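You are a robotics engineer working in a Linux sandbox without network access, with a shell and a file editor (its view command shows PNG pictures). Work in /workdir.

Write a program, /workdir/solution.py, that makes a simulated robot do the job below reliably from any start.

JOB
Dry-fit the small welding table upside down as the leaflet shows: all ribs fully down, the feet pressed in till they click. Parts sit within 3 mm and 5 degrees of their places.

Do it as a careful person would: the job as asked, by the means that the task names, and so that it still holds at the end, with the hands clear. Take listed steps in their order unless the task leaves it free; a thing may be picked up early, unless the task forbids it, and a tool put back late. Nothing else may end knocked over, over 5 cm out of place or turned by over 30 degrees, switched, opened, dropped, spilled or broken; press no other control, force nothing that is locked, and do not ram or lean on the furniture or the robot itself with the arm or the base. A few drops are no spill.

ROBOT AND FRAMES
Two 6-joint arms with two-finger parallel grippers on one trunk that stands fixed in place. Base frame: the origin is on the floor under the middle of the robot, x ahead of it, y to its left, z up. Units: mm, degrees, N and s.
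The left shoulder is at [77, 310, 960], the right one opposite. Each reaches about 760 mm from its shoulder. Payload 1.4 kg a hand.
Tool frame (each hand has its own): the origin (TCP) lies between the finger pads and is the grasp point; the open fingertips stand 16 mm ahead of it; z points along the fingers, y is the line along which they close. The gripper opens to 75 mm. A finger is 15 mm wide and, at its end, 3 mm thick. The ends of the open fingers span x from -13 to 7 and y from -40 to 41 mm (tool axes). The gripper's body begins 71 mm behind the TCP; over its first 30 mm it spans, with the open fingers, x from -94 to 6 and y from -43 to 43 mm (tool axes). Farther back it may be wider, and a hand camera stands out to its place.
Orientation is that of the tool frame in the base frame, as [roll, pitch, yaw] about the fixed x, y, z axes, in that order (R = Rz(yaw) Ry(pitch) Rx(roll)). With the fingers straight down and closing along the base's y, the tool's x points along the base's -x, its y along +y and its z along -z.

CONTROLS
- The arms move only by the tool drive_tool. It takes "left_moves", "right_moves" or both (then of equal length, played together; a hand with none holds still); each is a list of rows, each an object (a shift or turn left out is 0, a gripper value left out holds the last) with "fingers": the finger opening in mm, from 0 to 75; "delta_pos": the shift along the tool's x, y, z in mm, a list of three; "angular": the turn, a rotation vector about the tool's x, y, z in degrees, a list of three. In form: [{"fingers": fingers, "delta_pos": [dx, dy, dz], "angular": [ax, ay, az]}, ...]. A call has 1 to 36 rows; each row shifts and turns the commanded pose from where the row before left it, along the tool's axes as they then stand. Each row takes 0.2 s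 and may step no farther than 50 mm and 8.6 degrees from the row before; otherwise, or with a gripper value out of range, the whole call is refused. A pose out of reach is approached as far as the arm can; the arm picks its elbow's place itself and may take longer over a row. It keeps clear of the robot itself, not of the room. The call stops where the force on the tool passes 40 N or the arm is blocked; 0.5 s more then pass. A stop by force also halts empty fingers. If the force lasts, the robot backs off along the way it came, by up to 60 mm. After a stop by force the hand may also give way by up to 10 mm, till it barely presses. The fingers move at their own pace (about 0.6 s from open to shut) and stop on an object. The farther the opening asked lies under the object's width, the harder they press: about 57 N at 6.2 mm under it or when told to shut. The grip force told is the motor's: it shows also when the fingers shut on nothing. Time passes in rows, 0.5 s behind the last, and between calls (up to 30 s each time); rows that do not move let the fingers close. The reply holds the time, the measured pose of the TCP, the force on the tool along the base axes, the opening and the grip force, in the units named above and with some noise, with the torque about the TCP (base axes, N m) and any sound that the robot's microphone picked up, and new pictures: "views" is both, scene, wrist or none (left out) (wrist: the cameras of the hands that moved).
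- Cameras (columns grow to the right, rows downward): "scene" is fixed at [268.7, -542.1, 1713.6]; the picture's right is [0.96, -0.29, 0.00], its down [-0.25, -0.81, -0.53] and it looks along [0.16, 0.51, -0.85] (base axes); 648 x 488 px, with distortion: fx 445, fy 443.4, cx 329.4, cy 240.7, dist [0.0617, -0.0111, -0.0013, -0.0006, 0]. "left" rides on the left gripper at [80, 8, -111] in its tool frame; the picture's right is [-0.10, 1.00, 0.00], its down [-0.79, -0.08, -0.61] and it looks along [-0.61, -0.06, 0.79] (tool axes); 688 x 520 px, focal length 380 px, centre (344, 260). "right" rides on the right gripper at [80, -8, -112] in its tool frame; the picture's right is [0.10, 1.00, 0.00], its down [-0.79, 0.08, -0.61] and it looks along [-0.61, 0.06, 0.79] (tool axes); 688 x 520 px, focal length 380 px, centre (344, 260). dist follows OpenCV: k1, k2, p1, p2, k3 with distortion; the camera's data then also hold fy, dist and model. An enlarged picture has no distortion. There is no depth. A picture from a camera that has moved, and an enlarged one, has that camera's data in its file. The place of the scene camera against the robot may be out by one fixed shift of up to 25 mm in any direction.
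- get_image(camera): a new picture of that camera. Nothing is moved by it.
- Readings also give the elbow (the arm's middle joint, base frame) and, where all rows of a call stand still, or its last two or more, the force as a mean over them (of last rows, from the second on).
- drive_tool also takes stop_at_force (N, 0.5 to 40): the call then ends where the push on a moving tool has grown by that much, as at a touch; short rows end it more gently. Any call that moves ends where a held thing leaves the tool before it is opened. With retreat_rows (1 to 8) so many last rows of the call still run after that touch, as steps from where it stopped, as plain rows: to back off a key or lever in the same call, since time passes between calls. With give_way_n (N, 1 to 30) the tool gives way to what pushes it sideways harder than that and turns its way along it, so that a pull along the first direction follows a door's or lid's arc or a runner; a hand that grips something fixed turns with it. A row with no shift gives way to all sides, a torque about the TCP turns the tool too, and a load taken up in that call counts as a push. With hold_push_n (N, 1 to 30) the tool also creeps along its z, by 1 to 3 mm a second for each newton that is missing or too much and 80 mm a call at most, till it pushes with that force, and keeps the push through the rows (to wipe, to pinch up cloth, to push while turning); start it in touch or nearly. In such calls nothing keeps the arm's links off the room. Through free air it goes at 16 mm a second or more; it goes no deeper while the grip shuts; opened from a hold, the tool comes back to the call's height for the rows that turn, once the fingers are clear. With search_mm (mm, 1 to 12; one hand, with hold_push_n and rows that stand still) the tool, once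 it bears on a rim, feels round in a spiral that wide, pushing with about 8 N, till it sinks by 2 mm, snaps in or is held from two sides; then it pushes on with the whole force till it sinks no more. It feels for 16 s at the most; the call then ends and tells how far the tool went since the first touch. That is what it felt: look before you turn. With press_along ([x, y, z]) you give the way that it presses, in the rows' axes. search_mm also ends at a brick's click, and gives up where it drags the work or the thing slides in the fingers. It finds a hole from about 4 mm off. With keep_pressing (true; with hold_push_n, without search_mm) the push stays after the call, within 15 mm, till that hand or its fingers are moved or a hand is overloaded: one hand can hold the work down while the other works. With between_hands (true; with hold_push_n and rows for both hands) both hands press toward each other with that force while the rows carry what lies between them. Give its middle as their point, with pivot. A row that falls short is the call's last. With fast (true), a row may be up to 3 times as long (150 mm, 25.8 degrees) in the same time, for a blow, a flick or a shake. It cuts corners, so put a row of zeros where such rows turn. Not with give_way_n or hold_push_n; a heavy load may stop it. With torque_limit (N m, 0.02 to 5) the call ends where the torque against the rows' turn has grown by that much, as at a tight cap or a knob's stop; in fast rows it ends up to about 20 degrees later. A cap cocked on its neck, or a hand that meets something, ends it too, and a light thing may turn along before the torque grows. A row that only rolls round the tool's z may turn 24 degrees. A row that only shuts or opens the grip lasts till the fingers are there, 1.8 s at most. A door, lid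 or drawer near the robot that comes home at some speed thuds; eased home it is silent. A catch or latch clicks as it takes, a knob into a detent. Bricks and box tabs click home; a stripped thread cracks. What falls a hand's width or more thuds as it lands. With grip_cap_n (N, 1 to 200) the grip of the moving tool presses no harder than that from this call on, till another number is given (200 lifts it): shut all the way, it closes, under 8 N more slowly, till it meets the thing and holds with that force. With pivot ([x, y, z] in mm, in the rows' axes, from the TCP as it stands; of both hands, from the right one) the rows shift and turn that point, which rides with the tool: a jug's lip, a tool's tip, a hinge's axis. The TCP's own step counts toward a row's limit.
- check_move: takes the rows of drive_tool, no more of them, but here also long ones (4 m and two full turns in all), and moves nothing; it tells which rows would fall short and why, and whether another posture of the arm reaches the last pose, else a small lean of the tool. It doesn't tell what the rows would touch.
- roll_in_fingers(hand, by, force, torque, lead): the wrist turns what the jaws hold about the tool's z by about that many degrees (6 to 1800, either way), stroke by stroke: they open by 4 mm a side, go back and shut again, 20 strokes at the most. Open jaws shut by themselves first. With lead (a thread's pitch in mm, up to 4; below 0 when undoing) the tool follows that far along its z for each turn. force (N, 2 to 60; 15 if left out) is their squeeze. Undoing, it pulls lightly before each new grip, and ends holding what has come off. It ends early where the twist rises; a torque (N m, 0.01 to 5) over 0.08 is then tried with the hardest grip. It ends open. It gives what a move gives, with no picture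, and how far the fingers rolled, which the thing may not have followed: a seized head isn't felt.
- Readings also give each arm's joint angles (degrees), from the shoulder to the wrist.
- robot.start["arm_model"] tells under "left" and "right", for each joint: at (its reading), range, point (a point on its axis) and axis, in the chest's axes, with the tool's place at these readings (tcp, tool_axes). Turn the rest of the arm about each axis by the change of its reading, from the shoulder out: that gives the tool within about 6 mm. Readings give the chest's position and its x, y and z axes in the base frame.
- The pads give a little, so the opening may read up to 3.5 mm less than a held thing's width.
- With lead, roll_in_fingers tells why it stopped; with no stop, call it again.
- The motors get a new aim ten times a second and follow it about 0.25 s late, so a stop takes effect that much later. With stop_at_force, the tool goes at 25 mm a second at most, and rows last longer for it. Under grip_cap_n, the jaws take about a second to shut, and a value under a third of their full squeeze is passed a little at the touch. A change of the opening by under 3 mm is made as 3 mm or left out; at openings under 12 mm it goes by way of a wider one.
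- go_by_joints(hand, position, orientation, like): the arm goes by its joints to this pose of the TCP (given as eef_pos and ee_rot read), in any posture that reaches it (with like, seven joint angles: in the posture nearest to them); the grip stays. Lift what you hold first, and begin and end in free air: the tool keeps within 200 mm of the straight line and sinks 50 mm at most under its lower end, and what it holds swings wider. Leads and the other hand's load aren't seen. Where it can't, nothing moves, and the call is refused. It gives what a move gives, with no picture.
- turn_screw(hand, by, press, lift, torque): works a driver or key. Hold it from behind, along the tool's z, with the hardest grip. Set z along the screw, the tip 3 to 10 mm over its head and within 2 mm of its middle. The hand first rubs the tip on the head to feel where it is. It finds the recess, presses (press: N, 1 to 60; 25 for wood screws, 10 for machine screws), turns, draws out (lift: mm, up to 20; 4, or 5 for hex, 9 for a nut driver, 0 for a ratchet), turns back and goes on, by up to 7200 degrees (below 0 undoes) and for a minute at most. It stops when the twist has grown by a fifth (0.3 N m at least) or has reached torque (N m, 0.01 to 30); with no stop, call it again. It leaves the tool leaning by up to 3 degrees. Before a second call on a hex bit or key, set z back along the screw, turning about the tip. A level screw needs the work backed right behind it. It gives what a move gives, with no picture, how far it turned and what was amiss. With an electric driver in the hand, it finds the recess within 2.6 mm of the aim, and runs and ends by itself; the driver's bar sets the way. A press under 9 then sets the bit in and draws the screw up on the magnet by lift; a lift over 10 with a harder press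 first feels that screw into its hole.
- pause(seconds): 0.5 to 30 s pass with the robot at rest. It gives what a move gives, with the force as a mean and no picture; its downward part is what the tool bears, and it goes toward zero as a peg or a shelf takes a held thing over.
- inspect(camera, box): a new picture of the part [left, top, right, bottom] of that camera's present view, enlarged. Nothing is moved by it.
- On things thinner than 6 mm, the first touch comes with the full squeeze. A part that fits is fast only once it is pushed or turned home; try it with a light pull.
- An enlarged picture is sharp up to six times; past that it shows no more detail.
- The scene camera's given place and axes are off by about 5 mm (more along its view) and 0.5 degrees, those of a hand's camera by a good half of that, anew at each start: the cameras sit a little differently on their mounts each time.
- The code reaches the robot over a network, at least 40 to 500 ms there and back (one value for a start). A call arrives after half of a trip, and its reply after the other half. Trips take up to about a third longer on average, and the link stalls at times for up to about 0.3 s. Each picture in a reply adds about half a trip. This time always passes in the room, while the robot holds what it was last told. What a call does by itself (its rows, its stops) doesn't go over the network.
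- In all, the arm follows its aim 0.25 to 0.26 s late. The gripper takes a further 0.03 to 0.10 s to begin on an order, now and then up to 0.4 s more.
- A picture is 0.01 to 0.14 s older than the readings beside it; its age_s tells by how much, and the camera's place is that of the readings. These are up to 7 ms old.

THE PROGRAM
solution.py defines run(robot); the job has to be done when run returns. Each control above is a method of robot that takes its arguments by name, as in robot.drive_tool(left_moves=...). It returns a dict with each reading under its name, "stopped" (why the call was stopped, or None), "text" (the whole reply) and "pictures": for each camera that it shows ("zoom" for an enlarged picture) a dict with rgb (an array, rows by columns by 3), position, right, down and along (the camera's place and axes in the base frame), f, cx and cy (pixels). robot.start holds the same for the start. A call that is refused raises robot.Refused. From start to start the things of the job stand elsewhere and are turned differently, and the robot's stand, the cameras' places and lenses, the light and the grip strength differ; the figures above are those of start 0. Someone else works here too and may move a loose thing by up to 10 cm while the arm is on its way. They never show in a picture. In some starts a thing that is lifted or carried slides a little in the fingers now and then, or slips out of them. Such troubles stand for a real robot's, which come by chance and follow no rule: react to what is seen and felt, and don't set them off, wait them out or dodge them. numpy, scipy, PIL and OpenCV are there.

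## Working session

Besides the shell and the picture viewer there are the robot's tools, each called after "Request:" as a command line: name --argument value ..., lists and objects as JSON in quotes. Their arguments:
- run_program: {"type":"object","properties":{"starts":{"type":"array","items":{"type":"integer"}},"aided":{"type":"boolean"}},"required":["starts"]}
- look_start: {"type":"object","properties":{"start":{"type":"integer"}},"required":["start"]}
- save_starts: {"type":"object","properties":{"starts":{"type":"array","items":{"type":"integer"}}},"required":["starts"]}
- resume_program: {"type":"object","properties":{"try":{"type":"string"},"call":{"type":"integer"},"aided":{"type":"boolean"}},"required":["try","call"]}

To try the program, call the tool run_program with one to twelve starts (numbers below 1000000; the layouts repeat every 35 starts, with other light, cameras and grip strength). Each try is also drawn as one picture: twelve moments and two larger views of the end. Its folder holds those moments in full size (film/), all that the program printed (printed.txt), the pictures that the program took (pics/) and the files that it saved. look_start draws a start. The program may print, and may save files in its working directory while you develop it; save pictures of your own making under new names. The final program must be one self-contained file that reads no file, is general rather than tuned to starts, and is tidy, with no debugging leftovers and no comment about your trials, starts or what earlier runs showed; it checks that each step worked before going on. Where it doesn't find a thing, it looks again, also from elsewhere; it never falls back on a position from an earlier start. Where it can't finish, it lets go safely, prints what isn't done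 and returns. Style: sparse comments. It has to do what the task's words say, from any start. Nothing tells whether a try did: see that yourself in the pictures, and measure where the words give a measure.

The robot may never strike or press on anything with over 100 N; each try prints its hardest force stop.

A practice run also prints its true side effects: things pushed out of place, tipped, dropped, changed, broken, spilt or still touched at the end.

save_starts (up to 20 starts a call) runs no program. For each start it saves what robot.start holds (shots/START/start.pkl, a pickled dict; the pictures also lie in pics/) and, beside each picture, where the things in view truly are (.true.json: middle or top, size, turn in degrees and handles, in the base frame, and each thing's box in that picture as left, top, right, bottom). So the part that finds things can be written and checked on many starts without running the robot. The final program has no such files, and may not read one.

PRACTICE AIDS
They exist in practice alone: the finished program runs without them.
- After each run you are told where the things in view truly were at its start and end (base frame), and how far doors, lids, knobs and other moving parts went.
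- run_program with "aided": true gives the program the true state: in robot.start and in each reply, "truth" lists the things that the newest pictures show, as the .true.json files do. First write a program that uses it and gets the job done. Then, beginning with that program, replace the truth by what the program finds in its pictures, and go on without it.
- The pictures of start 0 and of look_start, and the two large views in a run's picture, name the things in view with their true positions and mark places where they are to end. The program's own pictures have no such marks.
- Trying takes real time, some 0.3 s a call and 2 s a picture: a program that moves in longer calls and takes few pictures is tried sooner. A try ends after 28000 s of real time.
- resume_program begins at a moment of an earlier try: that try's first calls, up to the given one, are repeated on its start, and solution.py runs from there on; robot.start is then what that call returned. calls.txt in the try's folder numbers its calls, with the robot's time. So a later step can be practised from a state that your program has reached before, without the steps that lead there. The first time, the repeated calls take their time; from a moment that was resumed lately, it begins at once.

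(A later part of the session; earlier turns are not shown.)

View /tmp/m.png

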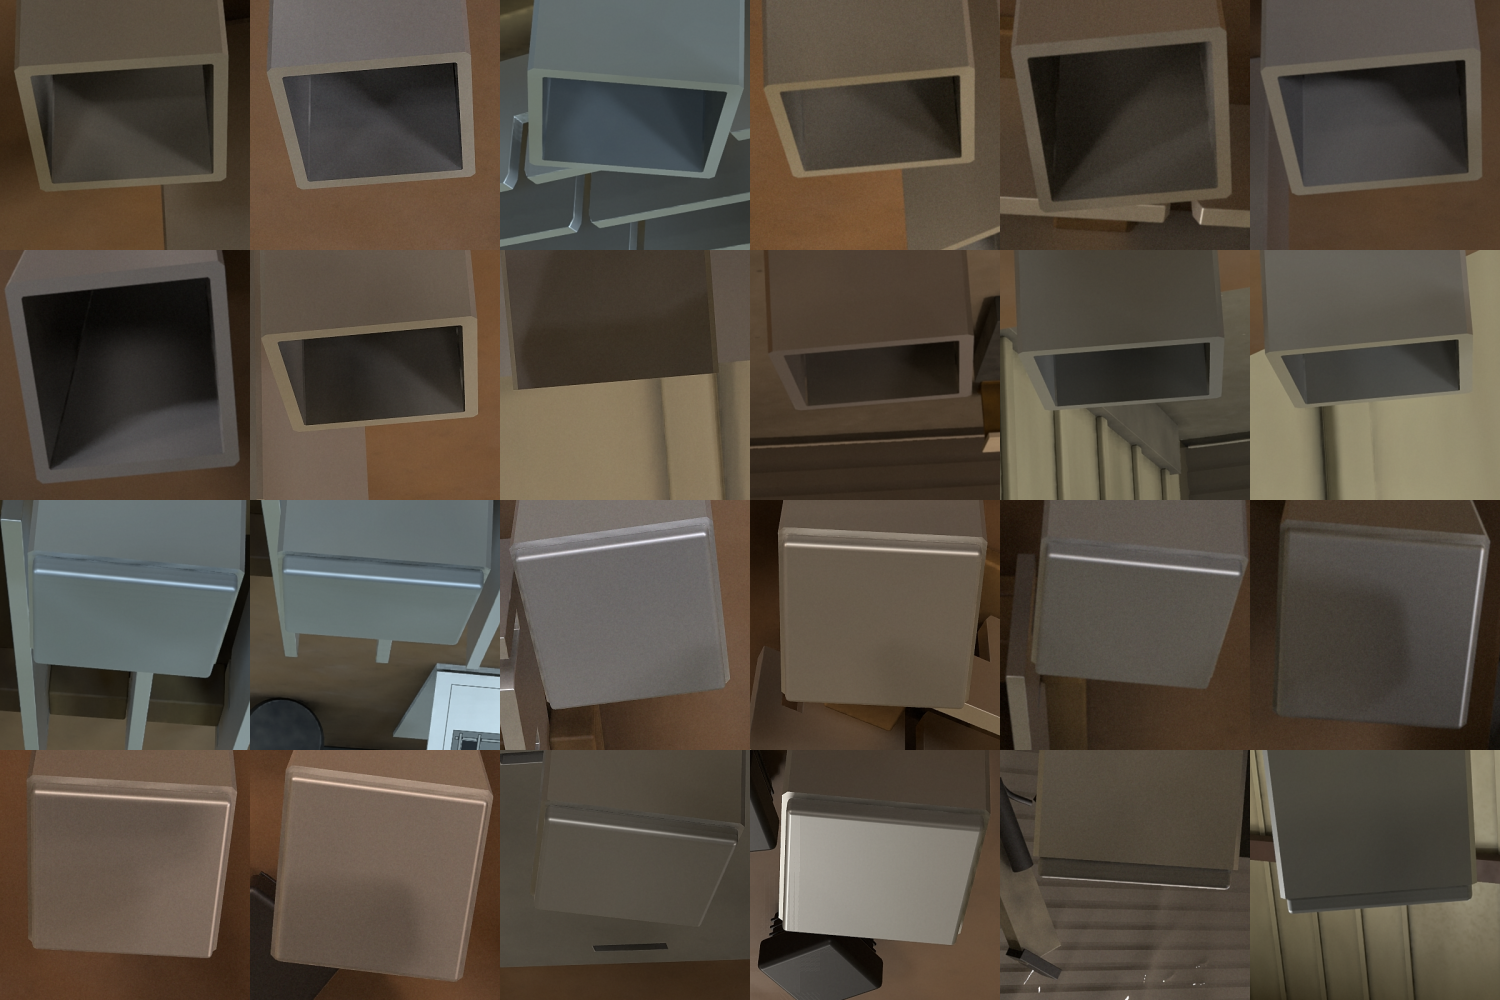

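```bash
cd /workdir && for s in 0 148 185; do echo == $s; tail -12 runs/041_start$s/log.txt | cut -c1-170; done
```

```text
== 0
73 160 held leg 0.96 26.00 [-3.0 -0.5 -0.7 0.1 -1.4 -0.1] [0.7 0.2 0.6 0.2 0.8 0.8] #34
73 160 go right 77 14.47
76 170 offered 0.76 74.35 [2.4 0.2 -0.5 0.4 2.8 1.4] #35
77 174   still [-0.4 0.3 -1.4] [0.2 1.3 0.1 1.0 -1.4 -1.1]
78 180 at grasp [1.1 -1.1 -0.1 0.0 0.0 -0.1]
79 181 gripped 29.40 [1.2 -0.5 -0.1 0.0 0.0 0.0]
81 185 go left 38 17.22
83 190 held leg 0.93 43.17 [0.1 -2.4 -0.5 0.3 0.3 -1.3] [0.3 0.4 0.4 0.2 0.2 0.8] #36
83 190 go right 71 12.91
84 192 REPLY drive_tool stopped in row 6 (right hand): the held thing left the tool; the commanded pose is now the measured one heard: thud|stopped in row 6 (right hand):
86 194 TROUBLE Lost(<<run_path>.Part object at 0x7ff6b0394ec0>)
86 194 END cpu 16.31
== 148
138 320 held leg 0.96 25.00 [2.8 -0.2 -0.0 0.3 1.4 0.1] [0.8 0.2 0.4 0.2 0.9 0.8] #61
138 320 go right 55 15.25
141 330 offered 0.77 73.58 [2.6 -0.1 2.4 0.8 -0.5 -0.6] #62
142 334   still [-0.1 -0.9 -1.0] [-0.8 -0.9 3.0 -1.4 -0.4 -0.9]
143 339 at grasp [2.4 0.4 0.1 -0.4 0.4 0.0]
144 340 gripped 29.40 [2.5 0.2 0.0 -0.3 0.3 0.0]
146 344 go left 38 10.77
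148 349 held leg 0.98 42.35 [1.0 -0.2 -0.3 -0.1 -0.0 -0.5] [0.4 0.2 0.4 0.2 0.2 0.8] #63
148 349 go right 32 24.43
149 354 REPLY drive_tool stopped in row 19 (right hand): the held thing left the tool; the commanded pose is now the measured one stopped in row 19 (right hand): the held
151 356 TROUBLE Lost(<<run_path>.Part object at 0x7f71543d0470>)
151 356 END cpu 23.72
== 185
50 82 go left 26 17.96
52 98 spot leg 1.00 87.73 0.94 [-0.2 -0.0 0.5 -0.2 0.1 -0.3] #23
54 98 go left 29 15.97
56 105 spot leg 1.00 48.20 1.00 [-1.6 0.8 0.3 0.2 0.1 0.5] #26
58 105 go left 15 15.02
60 110 spot leg 0.97 70.56 0.94 [0.2 0.3 0.1 -0.2 0.3 -0.4] #29
62 110 meeting 3.30 [315.2 86.6 970.7] [1.7 -8.4 -5.2] [1.8 8.0 -5.8]
62 110 HOP True True 10.40
62 110 go left 79 5.97
65 127 spot leg 0.58 73.24 0.54 [-1.2 2.5 -0.2 -0.1 0.4 -8.8] #32
65 127 TROUBLE Lost(<<run_path>.Part object at 0x7f4935139180>)
65 127 END cpu 15.16
```

```bash
cd /workdir; cat conf.json; wc -l src/*.py; cat t76.py; cat src/exp_end.py
```

```text
{"most":5,"exp":"/workdir/src/exp_end.py"}
   283 src/arm.py
    34 src/exp.py
    34 src/exp_drop.py
    31 src/exp_end.py
    43 src/exp_enter.py
    11 src/exp_old.py
    29 src/exp_slip.py
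    20 src/exp_zoom.py
   206 src/find.py
   262 src/fit.py
   607 src/job.py
   134 src/kin.py
    87 src/model.py
   330 src/plan.py
   201 src/scene.py
    98 src/shapes.py
   133 src/space.py
   112 src/tail.py
  2655 total
from dev import *
Z=[dict(z,s=f.split('start')[1].split('/')[0]) for f in sorted(glob.glob('runs/041_*/zoom.pkl')) for z in pickle.load(open(f,'rb'))]
if __name__=='__main__':
    print(len(Z),sum(z['closed'] for z in Z)); rows=[]
    for c in (False,True):
        zs=[z for z in Z if z['closed']==c]; zs=[zs[i] for i in np.linspace(0,len(zs)-1,12).astype(int)]
        ims=[cv2.resize(z['pic']['rgb'][60:460,144:544,::-1],(250,250),interpolation=cv2.INTER_AREA) for z in zs]
        rows+=[np.hstack(ims[:6]),np.hstack(ims[6:])]
    cv2.imwrite('/tmp/m.png',np.vstack(rows))
def experiment(robot):
    job = Job(robot); job.survey(0); sc = job.scene; out = []
    legs = sorted((p for p in sc.loose if p.kind == 'leg'), key=lambda p: np.linalg.norm(p.T[:2, 3] - (380, 330)))
    way = KINDS['leg']; rng = np.random.default_rng(0)

    def looks(part, closed, n):
        cost, turn = (x[0] for x in usable(job.arms, way, part.T[None], Space(sc.parts([part])), way.lift))
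        ok = np.argwhere(cost < cost.min() + 15)
        for a, g in ok[rng.permutation(len(ok))[:n]]:
            arm = job.arms[a]; T = part.T @ way.turns[turn[a, g]] @ way.grasps[g]
            job.make_room(arm, [T]); job.go(arm, T @ BACK, way.opening, settle=True); job.spot(arm, part)
            v = arm.view(); c = v.project(part.T[:3, 3]); h = 55
            box = [int(c[0] - h * 1.32), int(c[1] - h), int(c[0] + h * 1.32), int(c[1] + h)]
            p = robot.inspect(camera=arm.hand, box=box)['pictures']['zoom']
            out.append(dict(pic=p, whole=dict(rgb=v.rgb, f=v.f, cx=v.centre[0] + .5, cy=v.centre[1] + .5), tool=arm.tool.T, mount=arm.mount, gap=arm.gap, leg=part.T, closed=closed))
            pickle.dump(out, open('zoom.pkl', 'wb'))

    for part in legs[:2]:
        looks(part, False, 3)
        part.T = part.T @ frame((0, 0, -60)) @ FLIP @ frame((0, 0, 60))
        hop = job.choose('leg', sc.plate.T @ way.places[0])
        note('HOP', hop and hop.part is part, hop and hop.target is None, hop and hop.cost)
        if hop and hop.part is part and hop.target is None:
            try:
                job.pick(hop); job.stand_up(hop.arm)
            except Trouble as t:
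                note('TROUBLE', repr(t)); return
            if part not in sc.loose: note('TROUBLE laid down'); return
            looks(part, True, 4)
        else:
            return
```

```bash
cd /workdir; cat src/job.py
```

```text
NAMES = {'long': 'long rib', 'cross': 'cross rib', 'leg': 'leg', 'foot': 'foot'}
SURVEY = [(330, 130, -35, 12), (400, 200, -100, 10), (190, 60, -10, 0), (300, -20, 35, 12), (430, 250, 0, 28),
          (450, 480, -60, 15), (320, 330, 0, 15), (300, 300, 75, 5), (200, 520, -10, 10), (150, 330, 0, 0)]


def level(T):
    return frame(T[:3, 3], (0, 0, yaw_of(T)))


class Job:
    def __init__(self, robot):
        self.robot, self.scene = robot, Scene()
        self.arms = [Arm(robot, hand) for hand in ('left', 'right')]
        self.arms[0].partner, self.arms[1].partner = self.arms[::-1]
        self.busy, self.placed_at, self.setbacks, self.hitch = None, np.eye(4), 0, 'parts were lost'

    # Moving about

    @staticmethod
    def parking(arm):
        return down((360, arm.side * 390, 1000) if arm.held else (270, arm.side * 430, 1005), 0, 10)

    def reach(self, arm, T, fingers=None, settle=False):
        """Takes the tool to a pose if there is a free way."""
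        held = arm.held and (arm.held.shape, arm.held.T)
        space = Space(self.scene.parts(), arm.partner.balls())
        height = 55 if held and arm.held.kind == 'foot' else 135
        for _ in range(2):
            way = route(arm, space, arm.joints_for(T), max(arm.gap, fingers or 0), held, self.scene.inland, height)
            note('go', arm.hand, way and len(way[0]), way and way[1].min())
            if not way or arm.travel(*way, fingers, settle):
                return bool(way)
            if arm.bumped:
                break
        raise Trouble('the arm was stopped on its way')

    def park(self, arm):
        """The other arm may have to go first."""
        for each in (arm, arm.partner, arm):
            if self.reach(each, self.parking(each), None if each.held else 0) and each is arm:
                return
        arm.line(arm.tool.T @ BACK if not arm.held else shifted(arm.tool.T, APPROACH * UP))
        raise Trouble('no free way')

    def go(self, arm, T, fingers=None, settle=False):
        if not self.reach(arm, T, fingers, settle):
            self.park(arm.partner)
            if not self.reach(arm, T, fingers, settle):
                raise Trouble('no free way')

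    def make_room(self, arm, poses):
        """Parks the other arm if it is at work, or near any of these tool poses."""
        other, poses = arm.partner, np.array(poses)
        balls = arm_balls(arm, arm.aim(poses), poses, 50, arm.held and (arm.held.shape, arm.held.T))
        if other is self.busy or Space([], other.balls()).clearance(*balls, 0).min() < 25:
            self.park(other)
        self.busy = arm

    def watch(self, holder, pose, elsewhere=False):
        """Has the other arm look from the side at the place that a held part is going to."""
        arm = holder.partner
        centre, view = self.scene.plate.T[:3, 3], arm.sample
        poses = np.array([down(centre + rotm((0, 0, arm.side * bearing)) @ (away, 0, up), arm.side * bearing + 180 + aside, lean)
                          for bearing in range(70, 151, 16) for away in (260, 310) for up in (190, 240)
                          for aside in (-30, 0, 30) for lean in (0, 15, 30)])
        poses = np.vstack([poses[arm.room(arm.aim(poses)) > 8], arm.tool.T[None]])
        free = np.ones(len(poses), bool)
        for T in (holder.tool.T, pose @ inv(holder.held.T)):
            space = Space(self.scene.parts(), arm_balls(holder, holder.aim(T), T, 50, (holder.held.shape, holder.held.T)))
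            free &= space.around(arm, arm.aim(poses), poses, 0) > 30
        cameras = poses @ arm.mount
        points = [apply(pose, hull_balls(holder.held.shape)[::4, :3]) + z * UP for z in (0, 70)]
        points = np.vstack(points + [apply(self.scene.plate.T, SHAPES['plate'].pieces[::8, :3])])
        seen = view.shows(view.pixels(apply(np.linalg.inv(cameras), points)), 12).mean(1)
        ray = pose[:3, 3] - cameras[:, :3, 3]
        side_on = np.abs(ray @ holder.tool.T[:3, 1]) / np.linalg.norm(ray, axis=1)
        score = np.where(free, 3 * seen + side_on - np.linalg.norm(ray, axis=1) / 600, -9)
        score[-1] += 0.25
        score -= elsewhere * (np.linalg.norm(ray - ray[-1], axis=1) < 110)
        for i in np.argsort(-score)[:4]:
            note('watch', score[i], seen[i], side_on[i], poses[i, :3, 3])
            if i == len(poses) - 1 or free[i] and self.reach(arm, poses[i], 0, settle=True):
                break

    # Seeing

    @staticmethod
    def outlook(arm, x, y, yaw, lean):
        """A tool pose high over the bench that has the camera as near above a place as the arm can bring it."""
        T = down((0, 0, 980), yaw, lean)
        T[:2, 3] = (x, y) - apply(T, arm.mount[:3, 3])[:2]
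        while arm.room(arm.aim(T)) < 4:
            T[:2, 3] += 0.02 * (arm.base[:2] + (200, 0) - T[:2, 3])
        return T

    def tour(self, arm, shift=0):
        """Pictures of one arm's side of the bench, the first of them with open fingers."""
        arm.grip(75)
        shots = [(arm.picture(), arm.tool.reading, arm.gap)]
        for x, y, yaw, lean in SURVEY:
            arm.swing(self.outlook(arm, x + shift, arm.side * (y + shift), arm.side * (yaw - shift / 2), lean), 0)
            shots.append((arm.picture(), arm.tool.reading, arm.gap))
        arm.swing(self.parking(arm))
        return shots

    def circle(self, centre):
        """Pictures of one spot from several sides, taken by the nearer arm."""
        arm, views = self.arms[int(centre[1] < 0)], []
        poses = np.array([down((0, 0, 0), yaw, lean) for yaw in range(-150, 151, 15) for lean in (-10, 0, 10, 20, 30)])
        rays = (poses @ arm.mount)[:, :3, :3] @ (0, -0.28, 0.96)
        poses = shifted(poses, centre - 290 * rays - (poses @ arm.mount)[:, :3, 3])
        self.park(arm.partner)
        q = arm.aim(poses)
        apart = np.where((arm.room(q) > 5) & (Space(self.scene.parts()).around(arm, q, poses, 0) > 25), 2 - rays[:, 2], 0)
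        chosen = []
        while len(chosen) < 6 and apart.max() > 0.08:
            chosen.append(apart.argmax())
            apart = np.minimum(apart, np.linalg.norm(rays - rays[chosen[-1]], axis=1))
        for i in sorted(chosen):
            if self.reach(arm, poses[i], 0, settle=True):
                views.append(arm.view((arm.picture(), arm.tool.reading, arm.gap)))
        self.busy = arm
        return views

    def survey(self, shift):
        views = []
        for arm in self.arms:
            arm.swing(self.parking(arm))
        for arm in self.arms:
            shots = self.tour(arm, shift)
            shut = {**shots[1][0], 'rgb': np.median([s[0]['rgb'] for s in shots[1:6]], 0).astype(np.uint8)}
            arm.mount = true_mount(arm.mount, [(shut, 0), (shots[0][0], 75)])
            views += [arm.view(shot) for shot in shots]
            arm.sample = views[-1]
        if not self.scene.calibrate(views):
            raise Trouble('the plate was not found')
        self.scene.furnish(views)
        for kind in KINDS:
            self.scene.gather(views, kind)
        self.scene.add_racks()
        for arm in self.arms:
            arm.expect(arm.tool, *arm.tool.reading)

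    def look_again(self, shift):
        """Finds the plate anew and, with both hands free, the loose parts too."""
        scene, free = self.scene, [arm for arm in self.arms if not arm.held]
        for arm in self.arms:
            self.park(arm)
        views = [arm.view(shot) for arm in free for shot in self.tour(arm, shift)]
        if not scene.find_plate(views):
            raise Trouble('the plate was not found')
        for arm in free:
            arm.expect(arm.tool, *arm.tool.reading)
        if len(free) == 2:
            scene.review(views)
            for part in list(scene.lost):
                scene.seek(views, part, part.T)
            for kind in KINDS:
                scene.gather(views, kind)
            scene.add_racks()

    def search(self, part):
        """Looks for a lost part from close by: where it last was, and on later searches round that place."""
        scene, n = self.scene, part.searches
        near = shifted(part.T, rotm((0, 0, 137 * n)) @ (-100 * (n > 0), 0, 0))
        part.searches += 1
        xy = apply(near, part.shape.hull.mean(0))[:2]
        below = [p.world[2, 3] for p in scene.fitted if p.kind == 'leg' and np.linalg.norm(p.middle[:2] - xy) < 25]
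        views = self.circle(np.r_[xy, max(below, default=BENCH + 20)])
        if not views:
            raise Trouble('a part was not found')
        scene.learn_from(views, scene.plate)
        scene.review(views)
        if scene.seek(views, part, near):
            scene.review(views)
        elif n % 3 == 1:
            raise Trouble('a part was not found')

    def spot(self, arm, part):
        """Finds a loose part anew from close by."""
        T = part.T
        for rest, _ in KINDS[part.kind].rests:
            if abs(rest[2, 3] - T[2, 3]) < 3.5 and rest[2, :3] @ T[2, :3] > 0.995:
                T = shifted(T, (rest[2, 3] - T[2, 3]) * UP)
        part.expect(T, KINDS[part.kind].doubt(T, 2, 0))
        sets = fit([arm.view()], [part], [part], self.scene.parts())
        share, count = agreement(sets)
        note('spot', part.kind, share, count, agreement(sets, least=0.65)[0], twist(inv(T) @ part.T), sets)
        if share < 0.6 or count < 8 or agreement(sets, least=0.65)[0] < 0.2:
            part.T = T
            raise Lost(part)

    def sight_plate(self, arm, view, doubt=0.5):
        """Fits the hand and the plate, with all that is on it, to each other."""
        scene, plate = self.scene, self.scene.plate
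        before, reading = plate.T, arm.tool.reading
        for shift in (doubt, 4 * doubt + 2):
            plate.expect(before, spread(shift, shift, 0.01, 0.002, 0.002, shift / 3))
            arm.expect(arm.tool, *reading)
            sets = fit([view], [plate] + scene.fitted, [arm.tool, plate], self.screens())
            share, count = agreement(sets)
            note('plate', share, count, surprise(arm.tool), twist(inv(arm.tool.T0) @ arm.tool.T), twist(inv(before) @ plate.T)[[0, 1, 5]], sets)
            if share > 0.62 and count > 20 and surprise(arm.tool) < 60:
                arm.learn(arm.tool)
                return True
        plate.T = before
        arm.expect(arm.tool, *reading)
        return False

    def screens(self):
        return self.scene.parts() + [a.held for a in self.arms if a.held]

    def sight_held(self, arm, views):
        """Finds how the held part lies in the fingers; it may have slid."""
        part = arm.held
        T, cov = part.T, part.post + pivoting(inv(part.T), spread(0.6, 0.2, 0.6, 0.3, 0.6, 0.2))
        slide = pivoting(inv(T), spread(6, 0.3, 6, 0.5, 7, 0.5)) + spread(20, 0, 0, 0, 0, 0) * KINDS[part.kind].rib * (len(views) - 1)
        outline, tries = Part(part.kind, np.eye(4), None, part, SHAPES.get('held ' + part.kind)), []
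        for slid in (0, 1):
            part.expect(T, cov + slid * slide)
            sets = fit(views, [outline], [part], self.scene.parts() + [outline])
            share, count = agreement(sets)
            note('held', part.kind, share, count, twist(inv(T) @ part.T), np.sqrt(np.diag(part.post)), sets)
            tries.append((share * (count > 4) - 0.07 * slid, part.T, part.post))
            if share > 0.93 and count > 4:
                break
        share, *found = max(tries, key=lambda t: t[0])
        part.expect(*(found if share > 0.6 else (T, cov)))
        return share > 0.6

    def sight(self, arm, pressed=False):
        """Finds the hand and what it holds against the plate, with the other hand's camera too."""
        scene, other = self.scene, arm.partner
        views = [arm.view(), other.view()]
        views[1].cover(*arm_balls(arm, arm.q, arm.tool.T, arm.gap))
        aside = self.sight_plate(other, views[1])
        if pressed:
            arm.tool.expect(arm.tool.T, arm.tool.cov + spread(2, 2, 2, 0.5, 0.5, 0.5))
            sets = fit(views[:1], [scene.plate] + scene.fitted, [arm.tool], self.screens())
            note('pressed', agreement(sets), twist(inv(arm.tool.T0) @ arm.tool.T), sets)
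        elif not self.sight_plate(arm, views[0]) and not aside:
            return False
        return self.sight_held(arm, views[:1 + aside])

    # Sliding the plate

    def grip_plate(self, arm, grasp, gap):
        """Sets the fingertips into two holes and pinches the web between them."""
        plate, tips = self.scene.plate, (1, 0, 13)
        for _ in range(4):
            arm.hold_still(shifted(plate.T @ grasp, 9 * UP), tips)
            self.sight_plate(arm, arm.view())
            T = plate.T @ grasp
            arm.hold_still(shifted(T, 7 * UP), tips, 0.6)
            arm.line(T, step=2, settle=True)
            note('in holes', twist(inv(plate.T) @ arm.tool.T @ inv(grasp)))
            if (apply(arm.tool.T, tips) - apply(T, tips))[2] > 1.3:
                arm.bear(np.array([T] * 17), tips, circling(17, 2) - 2 * UP, 0, 0.8)
                note('circled', twist(inv(plate.T) @ arm.tool.T @ inv(grasp)))
            arm.bear(np.array([T] * 3), tips, -2 * UP)
            arm.grip(20)
            note('web', arm.gap, twist(inv(plate.T) @ arm.tool.T @ inv(grasp)))
            if gap - 16 < arm.gap < gap - 2:
                return
            arm.grip(gap - 3)
            arm.line(shifted(T, 15 * UP), step=3)
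            arm.grip(gap)
        arm.line(shifted(T, 40 * UP))
        raise Trouble('the fingers missed the holes')

    def slide(self, arm, grasp, gap, target):
        plate = self.scene.plate
        self.make_room(arm, [plate.T @ grasp, target @ grasp])
        self.go(arm, shifted(plate.T @ grasp, 40 * UP), gap, settle=True)
        if not self.sight_plate(arm, arm.view()):
            raise Trouble('the plate is not where it was')
        self.grip_plate(arm, grasp, gap)
        force, torque, tips = np.array([0, 0, -2.0]), 0.0, (1, 0, 13)
        for _ in range(45):
            left = twist(inv(plate.T) @ target)
            size = max(np.linalg.norm(left[:2]), 3 * abs(left[5]))
            if size < 6:
                break
            poses = between(plate.T, target, np.linspace(0, min(12 / size, 1), 4)[1:]) @ grasp
            arm.bear(poses, tips, force, torque)
            now = level(arm.tool.T @ inv(grasp))
            plate.T = shifted(now, (plate.T[2, 3] - now[2, 3]) * UP)
            force[:2] += 0.12 * (apply(poses[-1], tips) - apply(arm.tool.T, tips))[:2]
            force[:2] *= min(1, 22 / np.linalg.norm(force[:2]))
            torque = np.clip(torque + 0.08 * yaw_of(poses[-1] @ inv(arm.tool.T)), -2, 2)
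            note('drag', twist(inv(plate.T) @ target)[[0, 1, 5]], force, torque, twist(inv(plate.T) @ arm.tool.T @ inv(grasp))[2:5], arm.gap)
        arm.bear(np.array([plate.T @ grasp] * 4), tips, force * np.linspace(1, 0, 4)[:, None], 0, 1)
        arm.grip(gap)
        arm.line(shifted(plate.T @ grasp, 40 * UP), step=4, settle=True)
        if not self.sight_plate(arm, arm.view(), 3):
            raise Trouble('the plate is not where it was')

    # Picking and placing

    def take(self, hop):
        """From a pose short of the grasp, closes the fingers on a part."""
        arm, part, way = hop.arm, hop.part, KINDS[hop.part.kind]
        T, tips, askew = hop.tool, (1, 0, 16), hop.skew * (0, 0, 0, 1, 1, 1) / 2
        arm.hold_still(T @ BACK, within=2)
        arm.line(T, step=5, settle=True)
        if apply(T, tips)[2] < BENCH + 4 + 6 * self.scene.on_plate(part):
            arm.bear(np.array([T] * 5), tips, -1.5 * UP, 0, 0.5)
        note('at grasp', twist(inv(T) @ arm.tool.T))
        arm.grip(0)
        note('gripped', arm.gap, twist(inv(T) @ arm.tool.T))
        if not max(0.85 * hop.width - 5, 1) < arm.gap < hop.width + 3.5 + np.linalg.norm(askew):
            arm.grip(hop.opening)
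            arm.line(T @ BACK)
            raise Lost(part)
        off = twist(inv(arm.tool.T) @ T)
        play = spread(1.2, 0.6, 1.1, 0.7, 1.2, 0.6 if way.rib else 2) + np.outer(askew, askew) + spread(1, 0, 1, 1, 1, 1) * hop.skew.any() * 5
        part.parent, arm.held, arm.load = arm.tool, part, way.weight
        part.expect(frame(off[:3] * (1, 0, 1), off[3:] * (0, 1, 0) - askew[3:]) @ inv(hop.grasp), pivoting(hop.grasp, play))

    def pick(self, hop):
        arm, part, way = hop.arm, hop.part, KINDS[hop.part.kind]
        part.T = hop.source
        self.make_room(arm, [hop.tool] + ([] if hop.final or hop.target is None else [hop.target @ hop.grasp]))
        self.go(arm, hop.tool @ BACK, hop.opening, settle=True)
        self.spot(arm, part)
        hop.source = level(part.T) if way.rib and part.T[2, 2] > 0.975 and abs(part.T[2, 0]) < 0.05 else part.T
        lift = max(way.lift, way.hover * self.scene.on_plate(part))
        self.take(hop)
        self.scene.loose.remove(part)
        arm.line(shifted(hop.tool, lift * UP), step=5)

    def stand_up(self, arm):
        """Sets the held part down upright, if need be by way of the other hand."""
        part, way = arm.held, KINDS[arm.held.kind]
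        self.sight_held(arm, [arm.view()])
        station = station_for(self.scene, arm, way, inv(part.T))
        if station is None and self.hand_over(arm):
            arm = arm.partner
            station = station_for(self.scene, arm, way, inv(part.T))
        if station is None:
            self.lay_down(arm)
        else:
            self.set_down(arm, station)

    def hand_over(self, giver):
        """Passes a part to the other hand, which takes it by its top."""
        taker, part, way = giver.partner, giver.held, KINDS[giver.held.kind]
        self.park(taker)
        pose, grasp = meeting(self.scene, giver, way, inv(part.T), giver.gap + 1) or (None, None)
        if pose is None or not self.reach(giver, pose @ inv(part.T), settle=True):
            return False
        self.sight_held(giver, [giver.view()])
        if not self.reach(taker, part.world @ grasp @ BACK, way.opening, settle=True):
            return False
        offered = Part(part.kind, part.world, pivoting(frame(part.shape.hull.mean(0)), spread(3, 3, 3, 1, 1, 1)))
        sets = fit([taker.view()], [offered], [offered])
        note('offered', agreement(sets), twist(inv(part.world) @ offered.T), sets)
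        try:
            self.take(Hop(0, taker, part, offered.T if agreement(sets)[0] > 0.55 else part.world, grasp))
        except Lost:
            if giver.held:
                return False
            raise
        giver.held, giver.load = None, 0.0
        giver.grip(opening_for(giver.gap))
        giver.line(giver.tool.T @ BACK)
        self.park(giver)
        self.sight_held(taker, [taker.view()])
        return True

    def lay_down(self, arm):
        """Puts the held part on the bare bench, any way up."""
        for T in lay_bys(self.scene, arm):
            if self.reach(arm, shifted(T, 30 * UP)):
                arm.line(T, step=4, settle=True)
                self.scene.lose(arm.let_go())
                arm.grip(min(round(arm.gap) + 20, 75))
                arm.line(shifted(T, 50 * UP))
                return
        raise Trouble('there is no room to set a part down')

    def release(self, arm, pose):
        T, part = pose @ inv(arm.held.T), arm.let_go()
        part.T = pose
        arm.line(T, settle=True)
        note('letting go', twist(inv(T) @ arm.tool.T))
        arm.grip(KINDS[part.kind].opening)
        arm.line(T @ BACK, step=6, settle=True)
        return part

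    def set_down(self, arm, pose):
        seat = Seat(arm, Node(np.eye(4)), pose)
        self.go(arm, seat.tool(25), settle=True)
        self.sight_held(arm, [arm.view()])
        seat.land()
        self.scene.loose.append(self.release(arm, level(arm.held.world)))

    def insert(self, arm, place):
        part, scene, way = arm.held, self.scene, KINDS[arm.held.kind]
        seat, arm.clicked = Seat(arm, scene.plate, place), False
        under = [p for p in scene.fitted if np.linalg.norm(p.T[:2, 3] - place[:2, 3]) < 5]
        self.make_room(arm, [seat.tool(0), seat.tool(way.hover + 20)])
        above = seat.tool(way.hover + 20)
        self.go(arm, above if arm.room(arm.joints_for(above)) > 6 else seat.tool(way.hover - 2), settle=True)
        for attempt in range(4):
            if attempt % 2 == 0:
                self.watch(arm, seat.pose(0), attempt > 0)
                part.post = part.post + spread(1, 0, 1, 0, 0.5, 0) * attempt
                if not self.sight(arm):
                    raise Trouble('the part or the plate is out of sight')
                if under:
                    self.check(arm, under)
            seat.poise(1.5)
            self.sight(arm)
            seat.poise(0.8)
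            seat.enter()
            seat.lower(5 if part.kind == 'foot' else 2.5)
            self.sight(arm, pressed=True)
            note('seen', seat.offset())
            if seat.offset()[2] < way.home and not seat.astray():
                break
            seat.back_out()
        else:
            raise Jammed('a part does not go in')
        part.latched = part.kind == 'foot' and arm.press(seat.tool(0), seat.tip)
        self.release(arm, seat.pose(0))
        part.T, part.parent = place, scene.plate
        scene.fitted.append(part)
        self.check(arm, [p for p in scene.fitted if p.kind == part.kind and not p.latched], part)

    def press_home(self, foot):
        """Presses on a foot with shut fingers."""
        foot.presses += 1
        leans, tips = np.array([0, 12, 24, 36, 48]), (1, 0, 16)
        touches = spin(2, np.arange(0, 360, 15))[:, None] @ np.array([tips_down(lean, 0) for lean in leans])
        poses, space = stages(foot.world @ touches, 30), Space(self.scene.parts([foot]))
        cost = np.array([grasp_cost(arm, poses, space, 0) + (leans / 25) ** 2 for arm in self.arms])
        a, *best = np.unravel_index(cost.argmin(), cost.shape)
        arm, touch = self.arms[a], touches[tuple(best)]
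        self.make_room(arm, [foot.world @ touch])
        self.go(arm, shifted(foot.world @ touch, 30 * UP), 0, settle=True)
        if not self.sight_plate(arm, arm.view()):
            raise Trouble('the plate is out of sight')
        T, arm.clicked = foot.world @ touch, False
        arm.hold_still(shifted(T, 8 * UP), tips)
        arm.line(T, step=2)
        foot.latched = arm.press(T, tips)
        arm.line(shifted(T, 30 * UP), step=4)

    def check(self, arm, parts, newest=None):
        """Looks whether these parts sit in their places on the plate."""
        views = [arm.view(), arm.partner.view()]
        views[1].cover(*arm.balls())
        views = [view for view in views if self.sight_plate(view.arm, view)]
        if not views:
            raise Trouble('the plate is out of sight')
        sets = [Edges(view, self.scene.fitted, self.screens()) for view in views]
        for edges in sets:
            edges.search(6, 4)
        for part in parts:
            share, count = agreement(sets, [part])
            note(' sits', part.kind, share, count) if newest is None else 0
            if part is newest or share < 0.65 and count > 15:
                self.check_seat(part, views)

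    def check_seat(self, part, views):
        """A part that is not in its place counts as loose again."""
        scene, place, shares = self.scene, part.T, []
        for rise, tilt, lean in ((0.3, 0.2, 0.5), (2, 0.6, 5)):
            part.expect(place, spread(0.4, 0.4, rise, tilt, tilt, 0.4) + leaning(lean) * (part.kind == 'long'))
            seen = fit(views, [part], [part], self.screens())
            off, (share, count) = twist(inv(place) @ part.T), agreement(seen)
            note('check', part.kind, rise == 2, share, count, off, seen)
            shares.append(share)
        near = np.abs(off[:3]).max() < 2.4 and np.abs(off[3:]).max() < 3.5
        if count < 8 or max(shares) > 0.6 and (near or shares[0] > shares[1] - 0.08):
            part.T = place
            return
        scene.fitted.remove(part)
        part.T, part.parent = part.world, None
        scene.loose.append(part)
        raise Jammed('a part is not fully down') if share > 0.6 else Trouble('a part has left its place')

    # The job

    def open_places(self):
        """The places that are still empty, in the leaflet's order and within each step from far to near."""
        plate = self.scene.plate
        return [(kind, place) for kind, slots in STEPS
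                for place in sorted((KINDS[kind].places[i] for i in slots), key=lambda T: -(plate.T @ T)[0, 3] if plate else 0)
                if self.scene.empty(place)]

    def unlatched(self, most=np.inf):
        """The feet that sit in their legs but have not clicked, after fewer presses than that."""
        return [p for p in self.scene.fitted if p.kind == 'foot' and not p.latched and p.presses < most]

    def bring_plate(self):
        """Slides the plate to where all its places are in reach, with any leg or foot in its way set aside first."""
        scene = self.scene
        plan = plan_slide(scene, self.arms)
        for part in in_the_way(scene, plan[-1]) if plan else ():
            swept = [Part('plate', T) for T in between(scene.plate.T, plan[-1], (0.5, 1))]
            scene.fixed += swept
            hop = hop_aside(scene, self.arms, part)
            del scene.fixed[-2:]
            if hop is None:
                raise Trouble('a part is in the way')
            note('ASIDE', part.kind, hop.source[:3, 3], hop.target[:3, 3])
            self.pick(hop)
            self.set_down(hop.arm, hop.target)
        if plan:
            self.slide(*plan)
        self.placed_at = scene.plate.T

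    def advance(self):
        scene = self.scene
        checkpoint(self)
        for arm in self.arms:
            if arm.held:
                return self.stand_up(arm)
        for foot in self.unlatched(3):
            return self.press_home(foot)
        for part in scene.lost:
            if not part.searches:
                return self.search(part)
        if not scene.fitted and len(scene.loose + scene.lost) < 18 and self.setbacks < 2:
            raise Trouble('a part was not found')
        if not scene.fitted and np.linalg.norm(scene.plate.T - self.placed_at) > 8:
            return self.bring_plate()
        kind, place = self.open_places()[0]
        hop = self.choose(kind, scene.plate.T @ place)
        if hop is None:
            for part in scene.lost:
                if part.kind == kind and part.searches < 12:
                    return self.search(part)
            raise Trouble('a part or its place is out of reach')
        note('HOP', kind, hop.arm.hand, hop.final, hop.cost, hop.source[:3, 3], hop.target is not None and hop.target[:3, 3], twist(hop.grasp @ FLIP)[[0, 4]], hop.width, hop.skew[[1, 3, 5]])
        turned = inv(scene.plate.T) @ hop.target if hop.final else None
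        hop.part.hops += 1
        try:
            self.pick(hop)
            if hop.final:
                self.insert(hop.arm, turned)
            elif hop.target is None:
                self.stand_up(hop.arm)
            else:
                self.set_down(hop.arm, hop.target)
        except Trouble as trouble:
            if not isinstance(trouble, Lost):
                KINDS[kind].avoid(hop.grasp)
            raise

    def choose(self, kind, goal):
        """The next hop. Parts that have fallen over or lie on the plate go first, as they may be in the way."""
        scene, rng = self.scene, np.random.default_rng(self.setbacks)
        parts = [p for p in scene.loose if p.kind == kind and p.hops < 12]
        for group in [[p] for p in parts if scene.on_plate(p) or p.T[2, 2] < 0.95] + [parts] * bool(parts):
            hop = next_hop(scene, self.arms, group, goal)
            for part in group:
                hop = hop or rescue_hop(scene, self.arms, part, rng)
            if hop:
                return hop

    def assemble(self):
        doubtful = False
        while (self.open_places() or self.unlatched(3)) and self.setbacks < 20:
            try:
                shift = (0, -25, 25)[self.setbacks % 3]
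                if self.scene.plate is None:
                    self.survey(shift)
                elif doubtful:
                    self.look_again(shift)
                doubtful = False
                self.advance()
            except Lost as lost:
                note('TROUBLE', 'Lost', lost.args[0].kind, traceback.extract_tb(lost.__traceback__)[2].name)
                self.scene.lose(*lost.args)
                self.setbacks += 1
            except (Trouble, ValueError, IndexError) as trouble:
                note('TROUBLE', repr(trouble), traceback.extract_tb(trouble.__traceback__)[2:][:1], '' if isinstance(trouble, Trouble) else 'CRASH' + traceback.format_exc())
                note(self.setbacks > CONF.get('most', 6) and 1 / 0)
                self.setbacks, doubtful, self.hitch = self.setbacks + 1, not isinstance(trouble, Jammed), trouble

    def finish(self):
        """Empties the hands, takes them clear and tells what is not done."""
        for arm in self.arms * 2 if self.scene.plate else ():
            with suppress(Trouble):
                if arm.held:
                    self.stand_up(arm)
                self.park(arm)
        left = Counter(kind for kind, _ in self.open_places())
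        if left:
            print('Not fitted:', ', '.join(f'{count} x {NAMES[kind]}' for kind, count in left.items()), f'({self.hitch})')
        if self.unlatched():
            print('Feet that have not clicked:', len(self.unlatched()))
        elif not left:
            print('The table is dry-fitted.')


def run(robot):
    job = Job(robot)
    try:
        job.assemble()
    finally:
        job.finish()
```

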